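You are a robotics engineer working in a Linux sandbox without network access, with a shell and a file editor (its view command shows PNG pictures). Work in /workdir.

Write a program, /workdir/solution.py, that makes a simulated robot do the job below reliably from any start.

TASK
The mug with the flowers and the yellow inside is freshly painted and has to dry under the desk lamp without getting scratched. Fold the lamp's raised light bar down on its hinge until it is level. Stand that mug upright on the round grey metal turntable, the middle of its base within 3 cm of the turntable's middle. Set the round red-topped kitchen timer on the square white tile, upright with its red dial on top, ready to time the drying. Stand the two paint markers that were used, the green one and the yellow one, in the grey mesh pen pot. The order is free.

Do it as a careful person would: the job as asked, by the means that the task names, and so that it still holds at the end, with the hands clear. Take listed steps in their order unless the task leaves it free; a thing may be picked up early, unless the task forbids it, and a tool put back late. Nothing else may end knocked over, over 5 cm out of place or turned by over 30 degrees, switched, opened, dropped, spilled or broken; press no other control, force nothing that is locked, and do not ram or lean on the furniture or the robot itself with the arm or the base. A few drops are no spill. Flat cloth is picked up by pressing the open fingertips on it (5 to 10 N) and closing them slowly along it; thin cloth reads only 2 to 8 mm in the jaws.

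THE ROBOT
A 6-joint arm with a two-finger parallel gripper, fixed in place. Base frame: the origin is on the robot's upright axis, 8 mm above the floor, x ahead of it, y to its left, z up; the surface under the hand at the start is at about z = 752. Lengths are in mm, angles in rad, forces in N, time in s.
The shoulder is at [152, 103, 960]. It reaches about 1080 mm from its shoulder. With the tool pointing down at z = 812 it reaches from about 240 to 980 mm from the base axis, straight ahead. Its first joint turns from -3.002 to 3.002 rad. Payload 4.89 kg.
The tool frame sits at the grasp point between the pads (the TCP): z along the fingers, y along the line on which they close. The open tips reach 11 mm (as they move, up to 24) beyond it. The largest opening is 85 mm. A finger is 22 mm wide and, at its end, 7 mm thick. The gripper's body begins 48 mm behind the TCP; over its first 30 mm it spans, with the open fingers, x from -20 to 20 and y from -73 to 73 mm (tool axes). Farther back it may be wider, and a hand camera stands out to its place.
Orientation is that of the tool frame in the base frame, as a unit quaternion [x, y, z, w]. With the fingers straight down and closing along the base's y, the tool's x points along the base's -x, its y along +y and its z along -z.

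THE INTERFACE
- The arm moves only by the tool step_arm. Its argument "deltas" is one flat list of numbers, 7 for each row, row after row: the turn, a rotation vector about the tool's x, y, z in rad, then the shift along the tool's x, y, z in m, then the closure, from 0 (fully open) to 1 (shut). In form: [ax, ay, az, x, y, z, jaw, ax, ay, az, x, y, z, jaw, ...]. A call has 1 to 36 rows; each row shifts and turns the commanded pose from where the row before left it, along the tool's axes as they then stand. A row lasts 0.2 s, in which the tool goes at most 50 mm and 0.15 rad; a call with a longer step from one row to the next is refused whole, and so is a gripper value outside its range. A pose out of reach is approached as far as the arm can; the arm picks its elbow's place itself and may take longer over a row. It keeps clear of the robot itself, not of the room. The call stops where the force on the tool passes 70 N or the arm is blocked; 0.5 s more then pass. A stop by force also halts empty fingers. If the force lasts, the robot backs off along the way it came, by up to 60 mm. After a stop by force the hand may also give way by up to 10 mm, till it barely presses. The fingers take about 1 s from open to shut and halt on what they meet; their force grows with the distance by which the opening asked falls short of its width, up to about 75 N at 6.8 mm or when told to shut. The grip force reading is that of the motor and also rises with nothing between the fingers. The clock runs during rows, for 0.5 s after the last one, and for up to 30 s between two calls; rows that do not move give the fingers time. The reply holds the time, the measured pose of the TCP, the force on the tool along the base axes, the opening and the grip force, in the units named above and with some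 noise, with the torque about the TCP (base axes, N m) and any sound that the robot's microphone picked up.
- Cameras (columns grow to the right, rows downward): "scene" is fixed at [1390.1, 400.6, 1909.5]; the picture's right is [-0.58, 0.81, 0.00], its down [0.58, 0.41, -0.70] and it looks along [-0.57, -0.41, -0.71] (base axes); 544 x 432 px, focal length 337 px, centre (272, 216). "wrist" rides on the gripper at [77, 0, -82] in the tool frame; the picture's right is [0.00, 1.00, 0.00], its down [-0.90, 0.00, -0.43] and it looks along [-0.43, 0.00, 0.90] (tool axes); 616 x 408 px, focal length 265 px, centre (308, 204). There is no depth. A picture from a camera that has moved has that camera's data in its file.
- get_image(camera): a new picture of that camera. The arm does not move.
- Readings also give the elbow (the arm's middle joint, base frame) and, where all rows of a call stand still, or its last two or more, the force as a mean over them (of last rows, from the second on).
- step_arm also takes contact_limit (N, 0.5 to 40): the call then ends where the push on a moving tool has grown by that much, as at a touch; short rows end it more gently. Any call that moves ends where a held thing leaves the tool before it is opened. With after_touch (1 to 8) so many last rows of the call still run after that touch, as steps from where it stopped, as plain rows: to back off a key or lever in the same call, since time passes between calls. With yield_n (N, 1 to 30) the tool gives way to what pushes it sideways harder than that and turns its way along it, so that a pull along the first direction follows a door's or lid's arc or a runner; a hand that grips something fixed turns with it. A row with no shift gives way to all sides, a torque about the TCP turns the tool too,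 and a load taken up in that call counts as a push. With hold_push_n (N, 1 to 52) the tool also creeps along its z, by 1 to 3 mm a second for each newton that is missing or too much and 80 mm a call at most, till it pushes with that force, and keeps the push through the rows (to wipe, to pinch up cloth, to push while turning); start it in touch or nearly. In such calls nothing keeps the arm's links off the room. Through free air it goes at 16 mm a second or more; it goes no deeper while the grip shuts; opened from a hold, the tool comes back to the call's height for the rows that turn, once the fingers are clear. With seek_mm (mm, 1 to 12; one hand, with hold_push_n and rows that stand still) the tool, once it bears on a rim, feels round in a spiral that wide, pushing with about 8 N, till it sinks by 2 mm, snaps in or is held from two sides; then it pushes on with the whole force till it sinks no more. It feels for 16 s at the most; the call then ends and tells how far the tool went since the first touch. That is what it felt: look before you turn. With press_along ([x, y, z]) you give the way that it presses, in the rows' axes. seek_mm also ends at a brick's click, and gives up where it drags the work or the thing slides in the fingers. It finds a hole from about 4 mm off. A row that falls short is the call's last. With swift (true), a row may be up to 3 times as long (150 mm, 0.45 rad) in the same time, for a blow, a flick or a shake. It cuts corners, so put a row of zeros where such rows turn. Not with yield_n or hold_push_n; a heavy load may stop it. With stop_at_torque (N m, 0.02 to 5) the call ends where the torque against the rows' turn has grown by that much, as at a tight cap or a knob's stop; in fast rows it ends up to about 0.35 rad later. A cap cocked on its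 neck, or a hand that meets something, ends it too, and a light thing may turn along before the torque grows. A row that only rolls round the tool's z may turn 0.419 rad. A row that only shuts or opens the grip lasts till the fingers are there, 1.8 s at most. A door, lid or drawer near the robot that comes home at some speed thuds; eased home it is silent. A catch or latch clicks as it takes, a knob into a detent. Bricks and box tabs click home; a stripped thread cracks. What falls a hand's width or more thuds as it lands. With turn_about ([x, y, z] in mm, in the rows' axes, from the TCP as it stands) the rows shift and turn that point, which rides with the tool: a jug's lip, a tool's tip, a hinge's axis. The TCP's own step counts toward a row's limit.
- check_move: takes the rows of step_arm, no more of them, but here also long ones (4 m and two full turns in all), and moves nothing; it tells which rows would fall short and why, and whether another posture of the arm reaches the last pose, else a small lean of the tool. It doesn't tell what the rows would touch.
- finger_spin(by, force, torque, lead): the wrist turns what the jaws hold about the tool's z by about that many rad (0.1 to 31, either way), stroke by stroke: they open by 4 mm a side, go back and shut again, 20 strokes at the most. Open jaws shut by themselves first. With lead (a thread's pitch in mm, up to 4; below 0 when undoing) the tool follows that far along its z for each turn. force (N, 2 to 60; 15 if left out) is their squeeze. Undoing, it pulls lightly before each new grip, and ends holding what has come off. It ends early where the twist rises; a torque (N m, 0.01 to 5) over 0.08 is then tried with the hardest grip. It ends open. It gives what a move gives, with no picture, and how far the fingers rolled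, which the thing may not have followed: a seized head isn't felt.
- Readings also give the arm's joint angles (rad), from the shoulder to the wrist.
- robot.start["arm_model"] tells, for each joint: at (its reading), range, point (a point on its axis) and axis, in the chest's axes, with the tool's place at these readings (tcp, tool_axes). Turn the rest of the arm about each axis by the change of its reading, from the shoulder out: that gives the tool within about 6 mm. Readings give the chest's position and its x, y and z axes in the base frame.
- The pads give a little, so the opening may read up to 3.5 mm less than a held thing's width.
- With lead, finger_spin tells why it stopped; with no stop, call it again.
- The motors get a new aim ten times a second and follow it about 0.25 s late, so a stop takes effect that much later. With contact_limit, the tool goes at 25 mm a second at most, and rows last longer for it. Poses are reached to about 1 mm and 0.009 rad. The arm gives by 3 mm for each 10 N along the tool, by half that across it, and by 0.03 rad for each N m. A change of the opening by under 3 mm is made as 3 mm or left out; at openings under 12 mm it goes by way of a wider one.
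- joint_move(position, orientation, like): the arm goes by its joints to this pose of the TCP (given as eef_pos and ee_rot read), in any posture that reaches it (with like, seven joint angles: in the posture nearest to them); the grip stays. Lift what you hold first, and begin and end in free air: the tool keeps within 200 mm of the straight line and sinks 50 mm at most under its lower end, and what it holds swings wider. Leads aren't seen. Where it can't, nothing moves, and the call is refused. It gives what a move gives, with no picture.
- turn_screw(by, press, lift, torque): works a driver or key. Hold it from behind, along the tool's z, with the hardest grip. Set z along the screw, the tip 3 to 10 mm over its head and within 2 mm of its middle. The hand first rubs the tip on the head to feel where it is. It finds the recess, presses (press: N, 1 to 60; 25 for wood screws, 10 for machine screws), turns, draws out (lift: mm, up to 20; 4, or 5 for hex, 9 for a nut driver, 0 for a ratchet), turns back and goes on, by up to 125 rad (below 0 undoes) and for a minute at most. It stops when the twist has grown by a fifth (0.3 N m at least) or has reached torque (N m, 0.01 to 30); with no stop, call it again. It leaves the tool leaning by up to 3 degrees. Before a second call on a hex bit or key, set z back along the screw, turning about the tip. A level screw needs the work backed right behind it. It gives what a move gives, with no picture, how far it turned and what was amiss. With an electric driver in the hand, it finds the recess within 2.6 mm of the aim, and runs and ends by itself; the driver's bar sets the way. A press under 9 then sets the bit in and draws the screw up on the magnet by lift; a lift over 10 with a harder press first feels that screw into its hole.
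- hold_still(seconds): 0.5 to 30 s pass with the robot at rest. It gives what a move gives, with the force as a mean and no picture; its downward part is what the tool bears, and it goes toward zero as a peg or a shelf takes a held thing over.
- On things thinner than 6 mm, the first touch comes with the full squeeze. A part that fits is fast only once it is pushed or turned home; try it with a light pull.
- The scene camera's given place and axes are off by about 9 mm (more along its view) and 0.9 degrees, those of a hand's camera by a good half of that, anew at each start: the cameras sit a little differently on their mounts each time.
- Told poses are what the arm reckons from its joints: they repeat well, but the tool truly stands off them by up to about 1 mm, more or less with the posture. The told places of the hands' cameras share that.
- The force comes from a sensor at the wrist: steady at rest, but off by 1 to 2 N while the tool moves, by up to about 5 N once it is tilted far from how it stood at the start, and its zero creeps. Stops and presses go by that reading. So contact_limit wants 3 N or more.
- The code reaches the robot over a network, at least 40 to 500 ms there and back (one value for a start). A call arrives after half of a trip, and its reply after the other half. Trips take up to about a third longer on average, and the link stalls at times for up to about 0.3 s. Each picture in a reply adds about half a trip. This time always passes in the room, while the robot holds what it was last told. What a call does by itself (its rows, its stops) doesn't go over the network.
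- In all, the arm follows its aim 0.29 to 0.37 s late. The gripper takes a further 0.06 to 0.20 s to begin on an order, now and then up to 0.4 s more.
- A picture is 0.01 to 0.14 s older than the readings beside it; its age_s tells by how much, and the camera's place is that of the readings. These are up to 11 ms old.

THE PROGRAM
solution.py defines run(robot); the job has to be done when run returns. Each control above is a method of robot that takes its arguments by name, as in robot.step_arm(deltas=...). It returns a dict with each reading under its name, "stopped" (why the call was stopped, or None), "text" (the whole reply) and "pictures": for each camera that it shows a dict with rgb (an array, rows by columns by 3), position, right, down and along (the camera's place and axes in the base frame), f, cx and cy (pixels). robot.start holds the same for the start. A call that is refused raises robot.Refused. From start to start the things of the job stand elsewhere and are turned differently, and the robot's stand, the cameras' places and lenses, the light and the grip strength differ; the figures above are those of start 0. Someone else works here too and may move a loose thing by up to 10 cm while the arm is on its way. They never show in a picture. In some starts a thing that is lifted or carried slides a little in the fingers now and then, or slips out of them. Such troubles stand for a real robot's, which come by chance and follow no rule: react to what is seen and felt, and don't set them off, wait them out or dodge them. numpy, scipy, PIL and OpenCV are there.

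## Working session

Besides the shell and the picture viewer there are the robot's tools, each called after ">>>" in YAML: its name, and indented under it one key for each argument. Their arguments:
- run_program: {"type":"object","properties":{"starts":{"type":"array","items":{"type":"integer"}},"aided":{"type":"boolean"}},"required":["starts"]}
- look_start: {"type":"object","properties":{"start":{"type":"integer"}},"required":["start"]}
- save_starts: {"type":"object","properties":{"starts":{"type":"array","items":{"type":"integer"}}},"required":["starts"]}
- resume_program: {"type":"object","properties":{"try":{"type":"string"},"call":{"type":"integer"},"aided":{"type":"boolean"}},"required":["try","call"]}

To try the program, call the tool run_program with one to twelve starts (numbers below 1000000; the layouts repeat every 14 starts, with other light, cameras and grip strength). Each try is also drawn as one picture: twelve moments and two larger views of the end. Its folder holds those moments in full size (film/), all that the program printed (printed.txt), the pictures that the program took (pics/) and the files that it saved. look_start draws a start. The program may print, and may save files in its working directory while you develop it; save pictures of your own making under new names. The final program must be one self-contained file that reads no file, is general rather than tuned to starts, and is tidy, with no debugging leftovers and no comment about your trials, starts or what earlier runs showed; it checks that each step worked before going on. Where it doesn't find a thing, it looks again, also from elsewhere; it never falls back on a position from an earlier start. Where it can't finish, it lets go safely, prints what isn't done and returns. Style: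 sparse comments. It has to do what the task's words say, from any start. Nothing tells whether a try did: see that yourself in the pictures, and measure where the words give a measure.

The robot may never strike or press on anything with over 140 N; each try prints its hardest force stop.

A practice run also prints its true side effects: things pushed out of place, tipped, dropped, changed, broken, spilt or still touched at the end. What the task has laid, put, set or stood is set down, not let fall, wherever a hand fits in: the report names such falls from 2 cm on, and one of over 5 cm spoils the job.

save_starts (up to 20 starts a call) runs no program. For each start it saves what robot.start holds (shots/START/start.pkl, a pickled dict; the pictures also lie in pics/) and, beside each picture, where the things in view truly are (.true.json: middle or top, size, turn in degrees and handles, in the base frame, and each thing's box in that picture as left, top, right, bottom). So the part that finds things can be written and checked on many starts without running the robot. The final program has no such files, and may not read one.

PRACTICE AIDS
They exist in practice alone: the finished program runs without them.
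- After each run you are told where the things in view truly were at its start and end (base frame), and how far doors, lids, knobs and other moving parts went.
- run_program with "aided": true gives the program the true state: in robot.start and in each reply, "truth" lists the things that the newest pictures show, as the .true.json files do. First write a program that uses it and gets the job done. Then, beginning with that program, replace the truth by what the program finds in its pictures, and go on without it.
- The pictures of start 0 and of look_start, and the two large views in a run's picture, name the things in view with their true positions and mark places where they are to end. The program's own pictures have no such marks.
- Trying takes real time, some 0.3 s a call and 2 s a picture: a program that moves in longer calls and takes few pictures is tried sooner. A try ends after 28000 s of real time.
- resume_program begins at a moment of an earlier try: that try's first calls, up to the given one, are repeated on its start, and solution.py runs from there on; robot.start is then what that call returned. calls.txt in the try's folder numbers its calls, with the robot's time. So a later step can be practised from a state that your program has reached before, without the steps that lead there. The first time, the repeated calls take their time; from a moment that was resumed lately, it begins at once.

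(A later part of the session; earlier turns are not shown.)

>>> run_program:
  starts: [1012,1014,1016,1022,1023,1024,1025,1026,1027,1028,1029,1030]

```text
start 1012: the program ran to its end; ended at 395 s after 234 calls; force stops 0; side effects: none; picture: runs/036_start1012/film.png
truly, at the start (base frame, mm): light bar of the lamp middle [748.0, -327.0, 1291.0], turned to 60.0 degrees (shut 0.0, open 60.0); daisy mug middle [754.0, 409.0, 811.0], turned -135.0 degrees; middle of the banding wheel top [860.0, 183.0, 825.0], turned -135.0 degrees; kitchen timer middle [540.0, -238.0, 780.0], turned 33.0 degrees; test tile middle [658.0, 65.0, 766.0], turned 5.0 degrees; new green paint marker middle [497.0, 124.0, 769.0], turned -135.0 degrees; pen pot middle [451.0, 19.0, 812.0], turned 29.0 degrees; yellow paint marker middle [583.0, 208.0, 769.0], turned -135.0 degrees
truly, at the end (base frame, mm): light bar of the lamp middle [806.0, -268.0, 1150.0], turned to 0.5 degrees (shut 0.0, open 60.0); daisy mug middle [872.0, 206.0, 873.0], turned -112.0 degrees; kitchen timer middle [658.0, 66.0, 786.0], turned 62.0 degrees; test tile middle [659.0, 65.0, 766.0], turned 5.0 degrees; new green paint marker middle [445.0, -4.0, 829.0], turned -86.0 degrees; pen pot middle [451.0, 19.0, 812.0], turned 29.0 degrees; yellow paint marker middle [442.0, 38.0, 829.0], turned -86.0 degrees
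truly, parts that move: light bar of the lamp turns from 0 (shut) to 60 (open) degrees: 60 at the start, 0.5 to 60 on the way, 0.5 at the end; dial turns from 0 (shut) to 355 (open) degrees: 0 at the start, 0 to 0.1 on the way, 0.1 at the end; lamp switch turns from -10 (shut) to 10 (open) degrees: 10 at the start, 10 to 10 on the way, 10 at the end; wheel head turns from 0 (shut) to 360 (open) degrees: -0 at the start, -1.3 to -0 on the way, -1.3 at the end
Done.

start 1014: the program ran to its end; ended at 436 s after 234 calls; force stops 0; side effects: none; picture: runs/036_start1014/film.png
truly, at the start (base frame, mm): light bar of the lamp middle [828.0, -277.0, 1282.0], turned to 60.0 degrees (shut 0.0, open 60.0); daisy mug middle [786.0, 433.0, 801.0], turned -130.0 degrees; middle of the banding wheel top [893.0, 241.0, 815.0], turned -130.0 degrees; kitchen timer middle [599.0, -227.0, 771.0], turned -99.0 degrees; test tile middle [719.0, 86.0, 756.0], turned 41.0 degrees; new green paint marker middle [537.0, 148.0, 760.0], turned -130.0 degrees; pen pot middle [390.0, 56.0, 802.0], turned -4.0 degrees; yellow paint marker middle [615.0, 240.0, 760.0], turned -130.0 degrees
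truly, at the end (base frame, mm): light bar of the lamp middle [882.0, -214.0, 1140.0], turned to 0.4 degrees (shut 0.0, open 60.0); daisy mug middle [905.0, 262.0, 863.0], turned -114.0 degrees; kitchen timer middle [719.0, 85.0, 777.0], turned -72.0 degrees; test tile middle [719.0, 86.0, 756.0], turned 41.0 degrees; new green paint marker middle [370.0, 70.0, 819.0], turned -91.0 degrees; pen pot middle [390.0, 56.0, 802.0], turned -4.0 degrees; yellow paint marker middle [381.0, 35.0, 819.0], turned -90.0 degrees
truly, parts that move: light bar of the lamp turns from 0 (shut) to 60 (open) degrees: 60 at the start, 0.4 to 60 on the way, 0.4 at the end; dial turns from 0 (shut) to 355 (open) degrees: 0 at the start, 0 to 0 on the way, 0 at the end; wheel head turns from 0 (shut) to 360 (open) degrees: -0 at the start, -3.8 to -0 on the way, -3.8 at the end; lamp switch turns from -10 (shut) to 10 (open) degrees: 10 at the start, 10 to 10 on the way, 10 at the end
Done.

start 1016: the program ran to its end; ended at 430 s after 264 calls; force stops 0; side effects: none; picture: runs/036_start1016/film.png
truly, at the start (base frame, mm): light bar of the lamp middle [763.0, -426.0, 1294.0], turned to 60.0 degrees (shut 0.0, open 60.0); daisy mug middle [794.0, 303.0, 813.0], turned -142.0 degrees; middle of the banding wheel top [929.0, 69.0, 827.0], turned -142.0 degrees; kitchen timer middle [498.0, -244.0, 783.0], turned -105.0 degrees; test tile middle [745.0, -16.0, 768.0], turned -104.0 degrees; new green paint marker middle [562.0, 49.0, 772.0], turned -142.0 degrees; pen pot middle [380.0, -106.0, 814.0], turned 99.0 degrees; yellow paint marker middle [656.0, 124.0, 772.0], turned -142.0 degrees
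truly, at the end (base frame, mm): light bar of the lamp middle [827.0, -374.0, 1152.0], turned to 0.4 degrees (shut 0.0, open 60.0); daisy mug middle [946.0, 85.0, 875.0], turned -127.0 degrees; kitchen timer middle [746.0, -16.0, 789.0], turned -82.0 degrees; test tile middle [745.0, -16.0, 768.0], turned -104.0 degrees; new green paint marker middle [358.0, -98.0, 831.0], turned -76.0 degrees; pen pot middle [380.0, -106.0, 814.0], turned 99.0 degrees; yellow paint marker middle [379.0, -129.0, 831.0], turned -76.0 degrees
truly, parts that move: light bar of the lamp turns from 0 (shut) to 60 (open) degrees: 60 at the start, 0.4 to 60 on the way, 0.4 at the end; dial turns from 0 (shut) to 355 (open) degrees: 0 at the start, 0 to 0.1 on the way, 0 at the end; wheel head turns from 0 (shut) to 360 (open) degrees: -0 at the start, -5.1 to -0 on the way, -5.1 at the end; lamp switch turns from -10 (shut) to 10 (open) degrees: 10 at the start, 10 to 10 on the way, 10 at the end
Trouble: the arm was stopped (stopped in row 8: the held thing left the tool; the commanded pose is now the measured one).
Done.

start 1022: the program ran to its end; ended at 378 s after 235 calls; force stops 0; side effects: none; picture: runs/036_start1022/film.png
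truly, at the start (base frame, mm): light bar of the lamp middle [792.0, -369.0, 1280.0], turned to 60.0 degrees (shut 0.0, open 60.0); daisy mug middle [924.0, 400.0, 800.0], turned -136.0 degrees; middle of the banding wheel top [904.0, 141.0, 814.0], turned -136.0 degrees; kitchen timer middle [660.0, -301.0, 769.0], turned -103.0 degrees; test tile middle [743.0, 37.0, 755.0], turned 32.0 degrees; new green paint marker middle [542.0, 82.0, 758.0], turned -136.0 degrees; pen pot middle [464.0, -149.0, 801.0], turned 88.0 degrees; yellow paint marker middle [627.0, 166.0, 758.0], turned -136.0 degrees
truly, at the end (base frame, mm): light bar of the lamp middle [851.0, -310.0, 1137.0], turned to -0.0 degrees (shut 0.0, open 60.0); daisy mug middle [917.0, 162.0, 862.0], turned -115.0 degrees; kitchen timer middle [742.0, 37.0, 775.0], turned -78.0 degrees; test tile middle [743.0, 36.0, 755.0], turned 32.0 degrees; new green paint marker middle [465.0, -169.0, 818.0], turned -69.0 degrees; pen pot middle [464.0, -149.0, 801.0], turned 88.0 degrees
truly, parts that move: light bar of the lamp turns from 0 (shut) to 60 (open) degrees: 60 at the start, -0 to 60 on the way, -0 at the end; dial turns from 0 (shut) to 355 (open) degrees: 0 at the start, 0 to 0.2 on the way, 0.2 at the end; wheel head turns from 0 (shut) to 360 (open) degrees: -0 at the start, -0 to 0.1 on the way, 0.1 at the end; lamp switch turns from -10 (shut) to 10 (open) degrees: 10 at the start, 10 to 10 on the way, 10 at the end
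Done.

start 1023: the program ran to its end; ended at 410 s after 234 calls; force stops 0; side effects: none; picture: runs/036_start1023/film.png
truly, at the start (base frame, mm): light bar of the lamp middle [755.0, -363.0, 1298.0], turned to 60.0 degrees (shut 0.0, open 60.0); daisy mug middle [882.0, 418.0, 818.0], turned -139.0 degrees; middle of the banding wheel top [895.0, 140.0, 832.0], turned -139.0 degrees; kitchen timer middle [477.0, -36.0, 787.0], turned 16.0 degrees; test tile middle [749.0, -28.0, 773.0], turned -131.0 degrees; new green paint marker middle [529.0, 101.0, 776.0], turned -139.0 degrees; pen pot middle [677.0, 64.0, 819.0], turned -58.0 degrees; yellow paint marker middle [619.0, 180.0, 776.0], turned -139.0 degrees
truly, at the end (base frame, mm): light bar of the lamp middle [818.0, -306.0, 1155.0], turned to -0.0 degrees (shut 0.0, open 60.0); daisy mug middle [907.0, 164.0, 880.0], turned -114.0 degrees; kitchen timer middle [750.0, -27.0, 793.0], turned 18.0 degrees; test tile middle [750.0, -28.0, 773.0], turned -131.0 degrees; new green paint marker middle [676.0, 88.0, 836.0], turned -144.0 degrees; pen pot middle [677.0, 64.0, 819.0], turned -58.0 degrees; yellow paint marker middle [653.0, 65.0, 836.0], turned -161.0 degrees
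truly, parts that move: light bar of the lamp turns from 0 (shut) to 60 (open) degrees: 60 at the start, -0 to 60 on the way, -0 at the end; dial turns from 0 (shut) to 355 (open) degrees: 0 at the start, 0 to 0.1 on the way, 0.1 at the end; lamp switch turns from -10 (shut) to 10 (open) degrees: 10 at the start, 10 to 10 on the way, 10 at the end; wheel head turns from 0 (shut) to 360 (open) degrees: -0 at the start, -0 to -0 on the way, -0 at the end
Done.

start 1024: the program ran to its end; ended at 407 s after 268 calls; force stops 0; side effects: none; picture: runs/036_start1024/film.png
truly, at the start (base frame, mm): light bar of the lamp middle [788.0, -408.0, 1292.0], turned to 60.0 degrees (shut 0.0, open 60.0); daisy mug middle [980.0, 393.0, 812.0], turned -139.0 degrees; middle of the banding wheel top [930.0, 94.0, 826.0], turned -139.0 degrees; kitchen timer middle [560.0, -308.0, 781.0], turned 59.0 degrees; test tile middle [759.0, -81.0, 767.0], turned -108.0 degrees; new green paint marker middle [565.0, 57.0, 770.0], turned -139.0 degrees; pen pot middle [477.0, 34.0, 813.0], turned -137.0 degrees; yellow paint marker middle [655.0, 136.0, 770.0], turned -139.0 degrees
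truly, at the end (base frame, mm): light bar of the lamp middle [850.0, -353.0, 1151.0], turned to 0.5 degrees (shut 0.0, open 60.0); daisy mug middle [944.0, 114.0, 874.0], turned -126.0 degrees; kitchen timer middle [759.0, -80.0, 787.0], turned 80.0 degrees; test tile middle [759.0, -81.0, 767.0], turned -108.0 degrees; new green paint marker middle [470.0, 11.0, 830.0], turned -86.0 degrees; pen pot middle [477.0, 34.0, 813.0], turned -137.0 degrees; yellow paint marker middle [458.0, 47.0, 830.0], turned -89.0 degrees
truly, parts that move: light bar of the lamp turns from 0 (shut) to 60 (open) degrees: 60 at the start, 0.5 to 60 on the way, 0.5 at the end; dial turns from 0 (shut) to 355 (open) degrees: 0 at the start, 0 to 0 on the way, 0 at the end; wheel head turns from 0 (shut) to 360 (open) degrees: -0 at the start, -0.2 to -0 on the way, -0.2 at the end; lamp switch turns from -10 (shut) to 10 (open) degrees: 10 at the start, 10 to 10 on the way, 10 at the end
Trouble: the arm was stopped (stopped in row 8: the held thing left the tool; the commanded pose is now the measured one).
Done.

start 1025: the program ran to its end; ended at 379 s after 234 calls; force stops 0; side effects: none; picture: runs/036_start1025/film.png
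truly, at the start (base frame, mm): light bar of the lamp middle [807.0, -273.0, 1288.0], turned to 60.0 degrees (shut 0.0, open 60.0); daisy mug middle [686.0, 436.0, 807.0], turned -130.0 degrees; middle of the banding wheel top [870.0, 246.0, 821.0], turned -130.0 degrees; kitchen timer middle [490.0, 55.0, 776.0], turned 13.0 degrees; test tile middle [717.0, 91.0, 762.0], turned -137.0 degrees; new green paint marker middle [515.0, 152.0, 765.0], turned -130.0 degrees; pen pot middle [404.0, -29.0, 808.0], turned -140.0 degrees; yellow paint marker middle [592.0, 244.0, 765.0], turned -130.0 degrees
truly, at the end (base frame, mm): light bar of the lamp middle [861.0, -209.0, 1147.0], turned to 0.8 degrees (shut 0.0, open 60.0); daisy mug middle [881.0, 269.0, 869.0], turned -109.0 degrees; kitchen timer middle [718.0, 92.0, 782.0], turned 22.0 degrees; test tile middle [717.0, 91.0, 762.0], turned -137.0 degrees; new green paint marker middle [383.0, -20.0, 825.0], turned -83.0 degrees; pen pot middle [404.0, -29.0, 808.0], turned -140.0 degrees; yellow paint marker middle [401.0, -7.0, 825.0], turned -98.0 degrees
truly, parts that move: light bar of the lamp turns from 0 (shut) to 60 (open) degrees: 60 at the start, 0.8 to 60 on the way, 0.8 at the end; dial turns from 0 (shut) to 355 (open) degrees: 0 at the start, 0 to 0.2 on the way, 0.2 at the end; lamp switch turns from -10 (shut) to 10 (open) degrees: 10 at the start, 10 to 10 on the way, 10 at the end; wheel head turns from 0 (shut) to 360 (open) degrees: -0 at the start, -0.3 to 0.1 on the way, -0.3 at the end
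Done.

start 1026: the program ran to its end; ended at 388 s after 237 calls; force stops 0; side effects: none; picture: runs/036_start1026/film.png
truly, at the start (base frame, mm): light bar of the lamp middle [748.0, -327.0, 1291.0], turned to 60.0 degrees (shut 0.0, open 60.0); daisy mug middle [754.0, 409.0, 811.0], turned -135.0 degrees; middle of the banding wheel top [860.0, 183.0, 825.0], turned -135.0 degrees; kitchen timer middle [540.0, -238.0, 780.0], turned 33.0 degrees; test tile middle [658.0, 65.0, 766.0], turned 5.0 degrees; new green paint marker middle [497.0, 124.0, 769.0], turned -135.0 degrees; pen pot middle [451.0, 19.0, 812.0], turned 29.0 degrees; yellow paint marker middle [583.0, 208.0, 769.0], turned -135.0 degrees
truly, at the end (base frame, mm): light bar of the lamp middle [806.0, -267.0, 1149.0], turned to 0.4 degrees (shut 0.0, open 60.0); daisy mug middle [871.0, 208.0, 873.0], turned -109.0 degrees; kitchen timer middle [658.0, 65.0, 786.0], turned 66.0 degrees; test tile middle [659.0, 65.0, 766.0], turned 5.0 degrees; new green paint marker middle [430.0, 31.0, 829.0], turned -87.0 degrees; pen pot middle [451.0, 19.0, 812.0], turned 29.0 degrees; yellow paint marker middle [445.0, -5.0, 829.0], turned -86.0 degrees
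truly, parts that move: light bar of the lamp turns from 0 (shut) to 60 (open) degrees: 60 at the start, 0.4 to 60 on the way, 0.4 at the end; dial turns from 0 (shut) to 355 (open) degrees: 0 at the start, 0 to 0 on the way, 0 at the end; lamp switch turns from -10 (shut) to 10 (open) degrees: 10 at the start, 10 to 10 on the way, 10 at the end; wheel head turns from 0 (shut) to 360 (open) degrees: -0 at the start, -0.9 to 3.2 on the way, 3.2 at the end
Done.

start 1027: the program ran to its end; ended at 366 s after 234 calls; force stops 0; side effects: none; picture: runs/036_start1027/film.png
truly, at the start (base frame, mm): light bar of the lamp middle [756.0, -291.0, 1281.0], turned to 60.0 degrees (shut 0.0, open 60.0); daisy mug middle [874.0, 504.0, 801.0], turned -133.0 degrees; middle of the banding wheel top [844.0, 224.0, 815.0], turned -133.0 degrees; kitchen timer middle [582.0, -281.0, 770.0], turned -47.0 degrees; test tile middle [698.0, 144.0, 756.0], turned 153.0 degrees; new green paint marker middle [484.0, 148.0, 759.0], turned -133.0 degrees; pen pot middle [341.0, 101.0, 802.0], turned -147.0 degrees; yellow paint marker middle [566.0, 236.0, 759.0], turned -133.0 degrees
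truly, at the end (base frame, mm): light bar of the lamp middle [812.0, -229.0, 1138.0], turned to -0.0 degrees (shut 0.0, open 60.0); daisy mug middle [854.0, 248.0, 863.0], turned -110.0 degrees; kitchen timer middle [699.0, 145.0, 776.0], turned -44.0 degrees; test tile middle [698.0, 144.0, 756.0], turned 153.0 degrees; new green paint marker middle [322.0, 88.0, 819.0], turned -94.0 degrees; pen pot middle [341.0, 101.0, 802.0], turned -147.0 degrees; yellow paint marker middle [336.0, 121.0, 819.0], turned -92.0 degrees
truly, parts that move: light bar of the lamp turns from 0 (shut) to 60 (open) degrees: 60 at the start, -0 to 60 on the way, -0 at the end; dial turns from 0 (shut) to 355 (open) degrees: 0 at the start, 0 to 0 on the way, 0 at the end; lamp switch turns from -10 (shut) to 10 (open) degrees: 10 at the start, 10 to 10 on the way, 10 at the end; wheel head turns from 0 (shut) to 360 (open) degrees: -0 at the start, -0 to 0.7 on the way, 0.1 at the end
Done.

start 1028: the program ran to its end; ended at 397 s after 252 calls; force stops 0; side effects: none; picture: runs/036_start1028/film.png
truly, at the start (base frame, mm): light bar of the lamp middle [828.0, -277.0, 1282.0], turned to 60.0 degrees (shut 0.0, open 60.0); daisy mug middle [786.0, 433.0, 801.0], turned -130.0 degrees; middle of the banding wheel top [893.0, 241.0, 815.0], turned -130.0 degrees; kitchen timer middle [599.0, -227.0, 771.0], turned -99.0 degrees; test tile middle [719.0, 86.0, 756.0], turned 41.0 degrees; new green paint marker middle [537.0, 148.0, 760.0], turned -130.0 degrees; pen pot middle [390.0, 56.0, 802.0], turned -4.0 degrees; yellow paint marker middle [615.0, 240.0, 760.0], turned -130.0 degrees
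truly, at the end (base frame, mm): light bar of the lamp middle [881.0, -213.0, 1139.0], turned to 0.2 degrees (shut 0.0, open 60.0); daisy mug middle [903.0, 265.0, 863.0], turned -108.0 degrees; kitchen timer middle [717.0, 86.0, 777.0], turned -56.0 degrees; test tile middle [719.0, 86.0, 756.0], turned 41.0 degrees; pen pot middle [390.0, 57.0, 802.0], turned -4.0 degrees; yellow paint marker middle [384.0, 36.0, 819.0], turned -90.0 degrees
truly, parts that move: light bar of the lamp turns from 0 (shut) to 60 (open) degrees: 60 at the start, 0.2 to 60 on the way, 0.2 at the end; dial turns from 0 (shut) to 355 (open) degrees: 0 at the start, 0 to 0.2 on the way, 0.2 at the end; wheel head turns from 0 (shut) to 360 (open) degrees: -0 at the start, -0 to 0.2 on the way, 0.2 at the end; lamp switch turns from -10 (shut) to 10 (open) degrees: 10 at the start, 10 to 10 on the way, 10 at the end
Done.

start 1029: the program ran to its end; ended at 382 s after 234 calls; force stops 0; side effects: none; picture: runs/036_start1029/film.png
truly, at the start (base frame, mm): light bar of the lamp middle [771.0, -354.0, 1280.0], turned to 60.0 degrees (shut 0.0, open 60.0); daisy mug middle [790.0, 360.0, 800.0], turned -133.0 degrees; middle of the banding wheel top [860.0, 161.0, 814.0], turned -133.0 degrees; kitchen timer middle [493.0, -187.0, 769.0], turned -100.0 degrees; test tile middle [656.0, 43.0, 755.0], turned -145.0 degrees; new green paint marker middle [501.0, 85.0, 758.0], turned -133.0 degrees; pen pot middle [387.0, -69.0, 801.0], turned 106.0 degrees; yellow paint marker middle [582.0, 173.0, 758.0], turned -133.0 degrees
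truly, at the end (base frame, mm): light bar of the lamp middle [828.0, -292.0, 1138.0], turned to 0.3 degrees (shut 0.0, open 60.0); daisy mug middle [873.0, 183.0, 862.0], turned -112.0 degrees; middle of the banding wheel top [860.0, 161.0, 814.0], turned -133.0 degrees; kitchen timer middle [656.0, 43.0, 775.0], turned -75.0 degrees; test tile middle [656.0, 43.0, 755.0], turned -145.0 degrees; new green paint marker middle [382.0, -92.0, 818.0], turned -79.0 degrees; pen pot middle [387.0, -69.0, 801.0], turned 106.0 degrees; yellow paint marker middle [375.0, -51.0, 818.0], turned -79.0 degrees
truly, parts that move: light bar of the lamp turns from 0 (shut) to 60 (open) degrees: 60 at the start, 0.3 to 60 on the way, 0.3 at the end; dial turns from 0 (shut) to 355 (open) degrees: 0 at the start, 0 to 0 on the way, 0 at the end; lamp switch turns from -10 (shut) to 10 (open) degrees: 10 at the start, 10 to 10 on the way, 10 at the end; wheel head turns from 0 (shut) to 360 (open) degrees: -0 at the start, -0.2 to 0.1 on the way, -0.2 at the end
Done.

start 1030: the program ran to its end; ended at 381 s after 237 calls; force stops 0; side effects: none; picture: runs/036_start1030/film.png
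truly, at the start (base frame, mm): light bar of the lamp middle [763.0, -426.0, 1294.0], turned to 60.0 degrees (shut 0.0, open 60.0); daisy mug middle [794.0, 303.0, 813.0], turned -142.0 degrees; middle of the banding wheel top [929.0, 69.0, 827.0], turned -142.0 degrees; kitchen timer middle [498.0, -244.0, 783.0], turned -105.0 degrees; test tile middle [745.0, -16.0, 768.0], turned -104.0 degrees; new green paint marker middle [562.0, 49.0, 772.0], turned -142.0 degrees; pen pot middle [380.0, -106.0, 814.0], turned 99.0 degrees; yellow paint marker middle [656.0, 124.0, 772.0], turned -142.0 degrees
truly, at the end (base frame, mm): light bar of the lamp middle [827.0, -374.0, 1151.0], turned to -0.0 degrees (shut 0.0, open 60.0); daisy mug middle [946.0, 88.0, 875.0], turned -126.0 degrees; middle of the banding wheel top [929.0, 69.0, 827.0], turned -140.0 degrees; kitchen timer middle [746.0, -17.0, 789.0], turned -80.0 degrees; test tile middle [745.0, -16.0, 768.0], turned -104.0 degrees; pen pot middle [380.0, -106.0, 814.0], turned 99.0 degrees; yellow paint marker middle [370.0, -89.0, 831.0], turned -76.0 degrees
truly, parts that move: light bar of the lamp turns from 0 (shut) to 60 (open) degrees: 60 at the start, -0 to 60 on the way, -0 at the end; dial turns from 0 (shut) to 355 (open) degrees: 0 at the start, 0 to 0.2 on the way, 0.2 at the end; wheel head turns from 0 (shut) to 360 (open) degrees: -0 at the start, -0 to 1.7 on the way, 1.5 at the end; lamp switch turns from -10 (shut) to 10 (open) degrees: 10 at the start, 10 to 10 on the way, 10 at the end
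Done.
```

```bash
cd /workdir && ls && cat keep.sh && bash keep.sh 036; ls runs | tail -15
```

```text
build.sh
data
dev.py
edit.py
final.sh
keep.sh
pics
runs
shots
solution.py
src
src_bak1
src_bak2
start0
t1.py
t10.py
t11.py
t12.py
t13.py
t14.py
t15.py
t16.py
t17.py
t18.py
t19.py
t2.py
t20.py
t21.py
t3.py
t4.py
t5.py
t6.py
t7.py
t8.py
t9.py
tmp
tools.py
cd /workdir; for d in runs/$1_start*; do s=${d##*start}; mkdir -p data/r$1_$s; cp -r $d/pics $d/*.txt data/r$1_$s/; cp $d/*.pkl data/r$1_$s/ 2>/dev/null; done
035_start1019
035_start1020
035_start1021
036_start1012
036_start1014
036_start1016
036_start1022
036_start1023
036_start1024
036_start1025
036_start1026
036_start1027
036_start1028
036_start1029
036_start1030
```

```bash
cd /workdir && cat final.sh && wc -l src/*.py
```

```text
cd /workdir; cat src/[a-f]_*.py | grep -v -E '^\s*debug\(|# DEBUG$' > solution.py; python3 -c "import solution"; grep -n -i -E "debug|dump|open\(" solution.py
  275 src/a_core.py
  214 src/b_arm.py
  127 src/c_view.py
  397 src/d_find.py
  212 src/e_desk.py
  325 src/f_job.py
    8 src/w_debug.py
   19 src/x_common.py
  106 src/x_exp1.py
   30 src/x_exp10.py
   16 src/x_exp2.py
   55 src/x_exp3.py
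   19 src/x_exp4.py
   11 src/x_exp5.py
   18 src/x_exp6.py
   21 src/x_exp7.py
   30 src/x_exp8.py
   30 src/x_exp9.py
 1913 total
```

```bash
cd /workdir && for d in runs/036_*; do echo "== $d"; grep -i -E "TROUBLE|glance|MOVED" $d/log.txt | cut -c1-110 | tr '\n' ';' | cut -c1-700; echo; done
```

```text
== runs/036_start1012
  glance timer 0.98;  glance timer 1.0;  glance tile 0.96;  glance mug 0.97;  glance mug 0.92;  glance turntable 1.0;  glance green marker 0.89;  glance green marker 0.86;  glance yellow marker 0.95;  glance yellow marker 0.95;

== runs/036_start1014
  glance timer 0.98;  glance timer 1.0;  glance tile 1.0;  glance mug 0.97;  glance mug 0.79;  glance turntable 1.0;  glance green marker 0.95;  glance green marker 0.86;  glance yellow marker 0.95;  glance yellow marker 0.89;

== runs/036_start1016
  glance timer 1.0;  glance timer 0.9;TROUBLE the arm was stopped (stopped in row 8: the held thing left the tool; the commanded pose is now the mea;  glance timer 1.0;  glance timer 0.9;  glance tile 1.0;  glance mug 0.97;  glance mug 0.93;  glance turntable 0.95;  glance green marker 0.65;  glance green marker 0.59;  glance yellow marker 0.95;  glance yellow marker 0.86;

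== runs/036_start1022
  glance timer 0.92;  glance timer 1.0;  glance tile 1.0;  glance mug 0.95;  glance mug 0.89;  glance turntable 1.0;  glance green marker 0.89;  glance green marker 0.84;  glance yellow marker 0.95;  glance yellow marker 0.92;

== runs/036_start1023
  glance timer 1.0;  glance timer 1.0;  glance tile 1.0;  glance mug 0.97;  glance mug 0.92;  glance turntable 1.0;  glance green marker 0.89;  glance green marker 0.89;  glance yellow marker 0.95;  glance yellow marker 0.92;

== runs/036_start1024
  glance timer 0.0;  glance tile 1.0;  glance mug 0.95;  glance mug 0.93;  glance turntable 1.0;  glance green marker 0.89;  glance green marker 0.84;  glance yellow marker 0.95;  glance yellow marker 0.92;TROUBLE the arm was stopped (stopped in row 8: the held thing left the tool; the commanded pose is now the mea;  glance yellow marker 0.92;  glance yellow marker 0.97;

== runs/036_start1025
  glance timer 1.0;  glance timer 1.0;  glance tile 1.0;  glance mug 0.97;  glance mug 0.88;  glance turntable 1.0;  glance green marker 0.95;  glance green marker 0.86;  glance yellow marker 0.95;  glance yellow marker 0.95;

== runs/036_start1026
  glance timer 0.9;  glance timer 0.82;  glance tile 1.0;  glance mug 0.95;  glance mug 0.9;  glance turntable 1.0;  glance green marker 0.95;  glance green marker 0.89;  glance yellow marker 0.95;  glance yellow marker 0.95;

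== runs/036_start1027
  glance timer 0.85;  glance timer 1.0;  glance tile 1.0;  glance mug 0.95;  glance mug 0.93;  glance turntable 0.95;  glance green marker 0.95;  glance green marker 0.89;  glance yellow marker 0.95;  glance yellow marker 0.92;

== runs/036_start1028
  glance timer 0.0;  glance tile 1.0;  glance mug 0.95;  glance mug 0.83;  glance turntable 0.96;  glance green marker 0.65;  glance green marker 0.54;  glance yellow marker 0.95;  glance yellow marker 0.89;

== runs/036_start1029
  glance timer 0.88;  glance timer 0.94;  glance tile 1.0;  glance mug 0.95;  glance mug 0.81;  glance turntable 1.0;  glance green marker 0.95;  glance green marker 0.89;  glance yellow marker 0.95;  glance yellow marker 0.95;

== runs/036_start1030
  glance timer 1.0;  glance timer 1.0;  glance tile 1.0;  glance mug 0.94;  glance mug 0.93;  glance turntable 1.0;  glance green marker 0.95;  glance green marker 0.89;  glance yellow marker 0.95;  glance yellow marker 0.92;
```

```bash
cd /workdir && bash final.sh; awk 'length>120' solution.py; wc solution.py; sed -n 1,490p solution.py
```

```text
 1529  9018 72063 solution.py
"""Sets up a painted mug to dry: mug on the turntable, timer on the tile, markers in the pot, lamp level.

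Lengths are in mm and angles in rad, in the robot's base frame.
"""
import heapq
import itertools
from contextlib import suppress
from dataclasses import dataclass, replace
from functools import partial

import cv2
import numpy as np
from scipy import ndimage
from scipy.optimize import least_squares
from scipy.spatial.transform import Rotation

UP = np.array([0.0, 0.0, 1.0])
TOOL_DOWN = np.diag([-1.0, 1.0, -1.0])
OPEN = 85.0
TABLE_GUESS = 758.0
STILL = (0.0,) * 6
CAMERA_AT = np.array([77.0, 0.0, -82.0])
TIGHTEST_ELBOW = 2.7

MUG_R, MUG_WALL, MUG_H, MUG_HANDLE = 41.0, 5.0, 96.0, 83.0
WHEEL_R, WHEEL_H = 90.0, 62.0
TIMER_R, TIMER_H = 31.0, 60.0
TILE_HALF, TILE_H = 50.0, 6.0
POT_R, POT_H, POT_FLOOR = 40.0, 98.0, 4.0
PEN_R, PEN_FOOT, PEN_COLLAR, PEN_TOP = 6.2, 62.5, -34.0, -76.0
LAMP_BASE, POLE_H, BAR_LENGTH = (54.0, 79.0, 15.0), 385.0, 330.0
SPONGE = (45.0, 32.0, 33.0)
MARKERS = ("green marker", "yellow marker")


class Trouble(Exception):
    """A step did not work out; it may be tried again."""


class NoWay(Trouble):
    """The hand cannot get there."""


class Missing(Trouble):
    """A thing was looked for everywhere in vain."""


# ---------------------------------------------------------------- geometry

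def unit(v):
    v = np.asarray(v, float)
    return v / np.linalg.norm(v, axis=-1, keepdims=True)


def heading(angle):
    angle = np.asarray(angle, float)
    return np.stack([np.cos(angle), np.sin(angle), np.zeros_like(angle)], -1)


def bearing(v):
    return np.arctan2(v[1], v[0])


def wrap(angle):
    return (angle + np.pi) % (2 * np.pi) - np.pi


def turn(vector):
    return Rotation.from_rotvec(vector).as_matrix()


def at_height(p, z):
    return np.array([p[0], p[1], z], float)


def apart(a, b):
    return float(np.hypot(a[0] - b[0], a[1] - b[1]))


def tool_frame(yaw, tilt=0.0):
    """Fingers down and leaning by tilt toward yaw; the camera is on the side away from yaw."""
    return turn(UP * yaw) @ turn([0, -tilt, 0]) @ TOOL_DOWN


def looking(eye, target, yaw):
    """The tool pose that puts the camera at eye, with the target in the picture above the fingers."""
    R = tool_frame(yaw)
    ray, wanted = R @ unit([-0.23, 0.0, 0.97]), unit(target - eye)
    axis = np.cross(ray, wanted)
    R = turn(axis / max(np.linalg.norm(axis), 1e-9) * np.arctan2(np.linalg.norm(axis), ray @ wanted)) @ R
    return eye - R @ CAMERA_AT, R


def tip_reach(width):
    """How far the fingertips stand beyond the TCP at this opening."""
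    return np.sqrt(57.2 ** 2 - (width / 2 - 5.2) ** 2) - 32.8


def beads(a, b, radius, gap=None):
    """A row of spheres (x, y, z, radius) from a to b."""
    a, b = np.asarray(a, float), np.asarray(b, float)
    n = int(np.linalg.norm(b - a) / (gap or radius)) + 2
    return np.c_[np.linspace(a, b, n), np.full(n, radius)]


def drum_spheres(radius, height):
    """Spheres that fill an upright drum standing at the origin."""
    wall = heading(np.linspace(0, 2 * np.pi, 20, endpoint=False)) * (radius - 8)
    core = beads(UP * 0.8 * radius, UP * (height - 0.8 * radius), 0.8 * radius)
    return np.vstack([core, *(beads(p + UP * 8, p + UP * (height - 8), 10) for p in wall)])


def hand_spheres(width):
    """The gripper and its camera in the tool frame."""
    tip, half = tip_reach(width), width / 2
    crank = 0.59 - np.arcsin((half - 5.2) / 57.2)
    parts = [beads([0, 0, -100], [0, 0, -145], 42, 20), beads([77, -8, -92], [77, 8, -92], 24),
             beads([35, 0, -125], [70, 0, -105], 16)]
    parts += [beads([x, -14, -56], [x, 14, -56], 8) for x in (-12, 12)]
    for side in (-1, 1):
        for x in (-7.5, 0.0, 7.5):
            parts.append(beads([x, side * (half + 3.5), tip - 3.5], [x, side * (half + 3.5), tip - 36], 3.7, 5))
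        for x in (-7, 7):
            joint = [x, side * (half + 25), tip - 51]
            parts.append(beads([x, side * (half + 9), tip - 24], joint, 7))
            parts.append(beads(joint, [x, side * (30.6 + 31.7 * np.cos(crank)), 31.7 * np.sin(crank) - 83.5], 8))
        for x in (-13, 13):
            parts.append(beads([x, side * (half + 8), tip - 45], [x, side * 13, -78], 7))
    return np.vstack(parts)


class Kinematics:
    """Closed-form elbow-up solution for the arm, with its measures taken from the arm's own model."""

    def __init__(self, start):
        model = start["arm_model"]
        keep = [0, 1, 3, 4, 5, 6]
        point = np.array(model["point"])[keep] + np.array(start["chest position"])
        self.limits = np.array(model["range"])[keep]
        across = np.array(model["axis"][1])
        self.root = point[0]
        self.offsets = (point - self.root) @ across
        flat = point - np.outer(self.offsets, across)
        self.upper = np.linalg.norm(flat[2] - flat[1])
        self.fore = np.linalg.norm(flat[3] - flat[2])
        tcp = np.array(model["tcp"]) + np.array(start["chest position"])
        tool_z = Rotation.from_quat(start["ee_rot"]).as_matrix()[:, 2]
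        self.tool = (tcp - point[4]) @ tool_z
        self.wrist = np.linalg.norm(tcp - self.tool * tool_z - point[4])

    def solve(self, P, R):
        """For n poses: the joint angles, the room left in them (below 0: out of reach) and the arm's spheres."""
        z = R[:, :, 2]
        centre = P - self.tool * z
        rel = centre - self.root
        radius = np.maximum(np.hypot(rel[:, 0], rel[:, 1]), self.offsets[4] + 1)
        q1 = np.arctan2(rel[:, 1], rel[:, 0]) - np.arcsin(self.offsets[4] / radius)
        u, v = heading(q1), heading(q1 + np.pi / 2)
        q5 = np.arccos(np.clip((z * v).sum(1), -1, 1))
        pitch = np.arctan2((z * u).sum(1), -z[:, 2])
        link = u * np.cos(pitch)[:, None] + UP * np.sin(pitch)[:, None]
        q6 = np.arctan2((R[:, :, 1] * link).sum(1), -(R[:, :, 0] * link).sum(1))
        knuckle = centre - self.wrist * link
        out, rise = ((knuckle - self.root) * u).sum(1), knuckle[:, 2] - self.root[2]
        bend = (out ** 2 + rise ** 2 - self.upper ** 2 - self.fore ** 2) / (2 * self.upper * self.fore)
        q3 = np.arccos(np.clip(bend, -1, 1))
        q2 = np.arctan2(out, rise) - np.arctan2(self.fore * np.sin(q3), self.upper + self.fore * np.cos(q3))
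        q = np.stack([q1, q2, q3, pitch + q2 + q3, q5, q6], 1)
        room = np.minimum(q - self.limits[:, 0], self.limits[:, 1] - q).min(1)
        stretch = self.upper + self.fore - np.hypot(out, rise)
        room = np.minimum.reduce([room, stretch / 200, TIGHTEST_ELBOW - q3, np.sin(q5) - 0.3, (radius - 230) / 200])
        elbow = self.root + self.upper * (u * np.sin(q2)[:, None] + UP * np.cos(q2)[:, None])
        inner = knuckle - v * (self.offsets[4] - self.offsets[3])
        rods = [(elbow + v * self.offsets[1], elbow, 65, 3), (elbow + v * self.offsets[2], inner, 48, 9),
                (inner - 15 * v, knuckle, 48, 4), (knuckle - 15 * link, centre, 48, 4),
                (centre - 15 * z, centre + 85 * z, 46, 4)]
        spheres = [np.c_[a + (b - a) * s, np.full(len(P), r)] for a, b, r, n in rods for s in np.linspace(0, 1, n)]
        return q, room, np.stack(spheres, 1)


@dataclass
class Drum:
    """An upright round obstacle; with a wall it is an open tube."""
    top: np.ndarray
    radius: float
    wall: float = 0.0

    def distance(self, X):
        side = np.hypot(X[..., 0] - self.top[0], X[..., 1] - self.top[1]) - self.radius
        if self.wall:
            side = np.abs(side + self.wall / 2) - self.wall / 2
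        above = X[..., 2] - self.top[2]
        return np.hypot(np.maximum(side, 0), np.maximum(above, 0)) + np.minimum(np.maximum(side, above), 0)


@dataclass
class Rod:
    a: np.ndarray
    b: np.ndarray
    radius: float

    def distance(self, X):
        d = self.b - self.a
        s = np.clip((X - self.a) @ d / (d @ d), 0, 1)
        return np.linalg.norm(X - self.a - s[..., None] * d, axis=-1) - self.radius


@dataclass
class Block:
    centre: np.ndarray
    yaw: float
    half: tuple

    def distance(self, X):
        d = np.abs((X - self.centre) @ turn(UP * self.yaw)) - self.half
        return np.linalg.norm(np.maximum(d, 0), axis=-1) + np.minimum(d.max(-1), 0)


@dataclass
class Plane:
    point: np.ndarray
    normal: np.ndarray

    def distance(self, X):
        return (X - self.point) @ self.normal


def carried(spheres, P, R):
    """Spheres of the tool frame, placed at each of n poses."""
    X = np.einsum("nij,kj->nki", R, spheres[:, :3]) + P[:, None]
    return np.concatenate([X, np.broadcast_to(spheres[None, :, 3:], X.shape[:2] + (1,))], 2)


def gaps(spheres, obstacles):
    """For each obstacle, its distance from the nearest sphere."""
    return np.array([(o.distance(spheres[..., :3]) - spheres[..., 3]).min() for o in obstacles])


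def moved(pose, by):
    return pose[0] + by, pose[1]


def split_turn(p, R):
    """A tool orientation as (yaw, lean x, lean y), the yaw counted from the way to p."""
    q = Rotation.from_matrix(R @ TOOL_DOWN).as_quat()
    yaw = 2 * np.arctan2(q[2], q[3])
    ahead = bearing(p) - 0.2
    yaw = ahead + wrap(yaw - ahead)
    lean = Rotation.from_matrix(turn(-UP * yaw) @ R @ TOOL_DOWN).as_rotvec()
    return np.array([yaw, lean[0], lean[1]])


def sweep(poses, step=20.0, turn_step=0.08, ease=False):
    """Poses along straight lines through the given ones; a held upright thing stays upright."""
    Ps, Rs = [poses[0][0][None]], [poses[0][1][None]]
    for (p0, R0), (p1, R1) in zip(poses, poses[1:]):
        a0, a1 = split_turn(p0, R0), split_turn(p1, R1)
        swing = np.hypot(a1[0] - a0[0], np.linalg.norm(a1[1:] - a0[1:]))
        n = max(np.linalg.norm(p1 - p0) / step, swing / turn_step)
        if n < 1e-3:
            continue
        pace = np.ones(int(np.ceil(n)))
        if ease and n > 2:
            pace = np.r_[0.3, 0.7, pace[:-2], 0.7, 0.3]
        s = (np.cumsum(pace) / pace.sum())[:, None]
        a = a0 + (a1 - a0) * s
        Ps.append(p0 + (p1 - p0) * s)
        Rs.append(turn(a[:, :1] * UP) @ turn(np.c_[a[:, 1:], 0 * s]) @ TOOL_DOWN)
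    return np.vstack(Ps), np.vstack(Rs)


def rows_along(P, R):
    """The steps (turn, shift in m) from each pose to the next, in the tool's axes."""
    return [(*Rotation.from_matrix(R[i].T @ R[i + 1]).as_rotvec(), *(R[i].T @ (P[i + 1] - P[i]) / 1000))
            for i in range(len(P) - 1)]


# ---------------------------------------------------------------- motion

HUB = np.array([520.0, 80.0, 0.0])  # the arm is at ease above this spot


@dataclass
class Move:
    """A way to take or leave a thing: a close look from ready, then from above to pose, and off to leave."""
    cost: float
    width: float
    ready: tuple
    above: tuple
    pose: tuple
    leave: tuple


@dataclass
class Load:
    """A carried thing's spheres in the tool frame, as taken and as slid far down, and spots that it may be led by."""
    spheres: np.ndarray
    slid: np.ndarray
    spots: list


class Arm:
    """Moves the tool along planned lines and keeps the newest readings."""

    def __init__(self, robot):
        self.robot = robot
        self.kin = Kinematics(robot.start)
        self.reading = robot.start
        self.asked = OPEN
        self.load = None
        self.aim = self.pose

    @property
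    def pose(self):
        return np.array(self.reading["eef_pos"], float), Rotation.from_quat(self.reading["ee_rot"]).as_matrix()

    @property
    def width(self):
        return float(self.reading["grip_width"])

    @property
    def bears(self):
        """Whether something keeps the fingers apart."""
        return self.width > self.asked + 1.5

    def hand(self, width=None, sliding=False):
        load = [self.load.spheres, self.load.slid][:1 + sliding] if self.load else []
        return np.vstack([hand_spheres(self.width if width is None else width), *load])

    def clearances(self, poses, obstacles, hand, slack=0.06):
        """The least distance to each obstacle along the poses; far below zero where they are out of reach."""
        P, R = sweep(poses, 12.0)
        q, room, links = self.kin.solve(P, R)
        if room.min() < slack or (len(q) > 1 and np.abs(np.diff(q, axis=0)).max() > 0.6):
            return np.full(len(obstacles), -1e3)
        return np.minimum(gaps(links, obstacles) - 15, gaps(carried(hand, P, R), obstacles))

    def call(self, control, rows, **options):
        try:
            return control(deltas=[float(x) for row in rows for x in (*row, 1 - self.asked / OPEN)], **options)
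        except self.robot.Refused as refusal:
            raise NoWay(f"a move was refused ({refusal})") from refusal

    def reaches(self, poses):
        """Whether the robot itself finds the poses in reach and clear of its own body."""
        rows = rows_along(*sweep([self.aim, *poses], 150.0, 0.45))
        return not rows or "fall short" not in self.call(self.robot.check_move, rows[:36])["text"]

    def send(self, rows, **options):
        self.reading = self.call(self.robot.step_arm, rows, **options)
        if self.reading["stopped"]:
            self.aim = self.pose
        return self.reading["stopped"]

    def follow(self, poses, speed=200.0, trust=0.5, **options):
        """Goes through the poses; returns why it was stopped, if it was.

        Rows count from the commanded pose, which is tracked in self.aim; trust is how far the
        measured pose may correct it afterwards (0 while something holds the tool off its aim).
        """
        P, R = sweep([self.aim, *poses], speed * 0.2, min(0.14, speed * 0.001), ease=speed > 50)
        rows = rows_along(P, R)
        rows += [STILL] * (not options or not rows)
        for first in range(0, len(rows), 36):
            stopped = self.send(rows[first:first + 36], **options)
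            if stopped:
                return stopped
        p, Q = self.pose
        off = Rotation.from_matrix(R[-1].T @ Q).as_rotvec()
        self.aim = P[-1] + trust * (p - P[-1]), R[-1] @ turn(trust * off)
        return None

    def go(self, *poses, speed=200.0):
        for _ in range(3):
            stopped = self.follow(poses, speed)
            if stopped:
                raise Trouble(f"the arm was stopped ({stopped})")
            if np.linalg.norm(self.pose[0] - poses[-1][0]) < 3:
                return
            poses, speed = poses[-1:], 50.0
        if np.linalg.norm(self.pose[0] - poses[-1][0]) > 8:
            raise Trouble("the arm fell short of its aim")

    def shift(self, by, speed=100.0):
        self.go(moved(self.aim, by), speed=speed)

    def feel(self, pose, force, speed):
        """Moves slowly toward the pose; tells whether it touched something."""
        stopped = self.follow([pose], speed, contact_limit=force)
        if stopped and "left the tool" in stopped:
            raise Trouble("the thing slipped out of the fingers")
        return bool(stopped)

    def lower(self, pose, force, beyond=10.0, careful=8.0):
        """Feels its way down to the pose and beyond; returns how far above it the touch came, or None."""
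        slow, touch = moved(pose, UP * careful), np.inf
        for _ in range(4):
            touched = self.aim[0][2] > slow[0][2] + 4 and self.feel(slow, force, 25.0)
            if not touched and not self.feel(moved(pose, -UP * beyond), force, 10.0):
                return None
            before, touch = touch, self.pose[0][2] - pose[0][2]
            if touch < 4 or before - touch < 1.5:  # an early touch counts once it repeats
                break
        return touch

    def grip(self, width):
        self.asked = float(np.clip(width, 0, OPEN))
        self.send([STILL] * 2)

    def ways(self, goal):
        """Ways to the goal, the lowest first; a load stays low for as long as it can, and goes round things."""
        p, R = self.pose
        climbs = goal[0][2] > p[2] + 15
        if self.load and climbs:
            for share in np.arange(0.9, 0.0, -0.1):
                foot = p + share * (at_height(goal[0], p[2]) - p)
                yield [(foot, R), (at_height(foot, min(goal[0][2], p[2] + 100)), R), goal]
        yield [goal]
        if self.load and not climbs:
            for spot in sorted(self.load.spots, key=lambda spot: apart(p, spot) + apart(spot, goal[0])):
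                if apart(p, spot) + apart(spot, goal[0]) < apart(p, goal[0]) + 200:
                    yield [(at_height(spot, goal[0][2]), R), goal]
        for rise, pull in itertools.product((0, 15, *range(30, 330, 30)), (0.0, 0.3, 0.7)):
            top = max(p[2], goal[0][2]) + rise
            a, b = (at_height(end + pull * (HUB - end), top) for end in (p, goal[0]))
            yield [(a, R), (b, goal[1]), goal]

    def free_ways(self, goal, obstacles):
        """The ways that keep well clear of everything, then the tighter ones."""
        here, hand, tight = self.pose, self.hand(sliding=True), []
        margin = 18.0 if self.load else 30.0
        ends = np.minimum(*(self.clearances([pose], obstacles, hand, 0.01) for pose in (here, goal)))
        for way in self.ways(goal):
            room = self.clearances([here, *way], obstacles, hand, 0.01)
            lack = (np.minimum(margin, ends - 1) - room).max()
            if room.min() > -100 and lack <= 0:
                yield way
            elif room.min() > -100 and (room >= np.minimum(8, ends - 2)).all():
                tight.append((lack, way))
        yield from (way for _, way in sorted(tight, key=lambda item: item[0]))

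    def travel(self, goal, obstacles, then=()):
        """Goes to the goal by a free way, from whose end the poses in then can be reached."""
        for way in itertools.islice(self.free_ways(goal, obstacles), 6):
            if self.reaches([*way, *then]):
                return self.go(*way, speed=130.0 if self.load else 230.0)
        raise NoWay("there is no free way")

    def ranked(self, moves, obstacles, enough):
        """The moves that leave the hand room, best first: clearance, up to enough, is traded against cost."""
        queue = sorted((move.cost - enough, i, False, move) for i, move in enumerate(moves))
        while queue:
            _, i, measured, move = heapq.heappop(queue)
            if measured:
                yield move
                continue
            room = min(self.clearances([move.ready, move.above], obstacles, self.hand(move.width, sliding=True)).min(),
                       self.clearances([move.above, move.pose], obstacles, self.hand(move.width)).min(),
                       self.clearances([move.pose, move.leave], obstacles, hand_spheres(move.width)).min(), enough)
            if room > 1.5:
                heapq.heappush(queue, (move.cost - room, i, True, move))

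    def begin(self, moves, obstacles):
        """Goes to where the first of the moves that can be made begins, and returns that move."""
        for move in itertools.islice(moves, 8):
            if not self.load and self.asked != move.width:
                self.grip(move.width)
            with suppress(NoWay):
                self.travel(move.ready, obstacles, [move.above, move.pose, move.leave])
                return move
        raise NoWay("there is no room for the hand")

    def viewpoint(self, target, distance, obstacles, side=None):
        """A free pose from which the camera sees the target, as nearly from above (or from that side) as may be."""
        ahead, hand = bearing(target), self.hand()
        options = []
        for slant, way, yaw in itertools.product(np.arange(0.1, 1.1, 0.15), *[(0.0, 0.6, -0.6, 1.2, -1.2)] * 2):
            ray = heading(ahead + way) * np.sin(slant) - UP * np.cos(slant)
            cost = slant + 0.05 * abs(way) + 0.1 * abs(yaw)
            if side is not None:
                cost = abs(slant - 0.55) + abs(way - side) + 0.1 * abs(yaw - way)
            options.append((cost, ray, ahead + yaw))
        for _, ray, yaw in sorted(options, key=lambda option: option[0]):
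            eye = target - ray * distance
            pose = looking(eye, target, yaw)
            sight = beads(eye, target - ray * 130, 12)
            if self.clearances([pose], obstacles, hand).min() > 30 and gaps(sight, obstacles).min() > 0:
                return pose
        raise NoWay("there is no place to look from")
```

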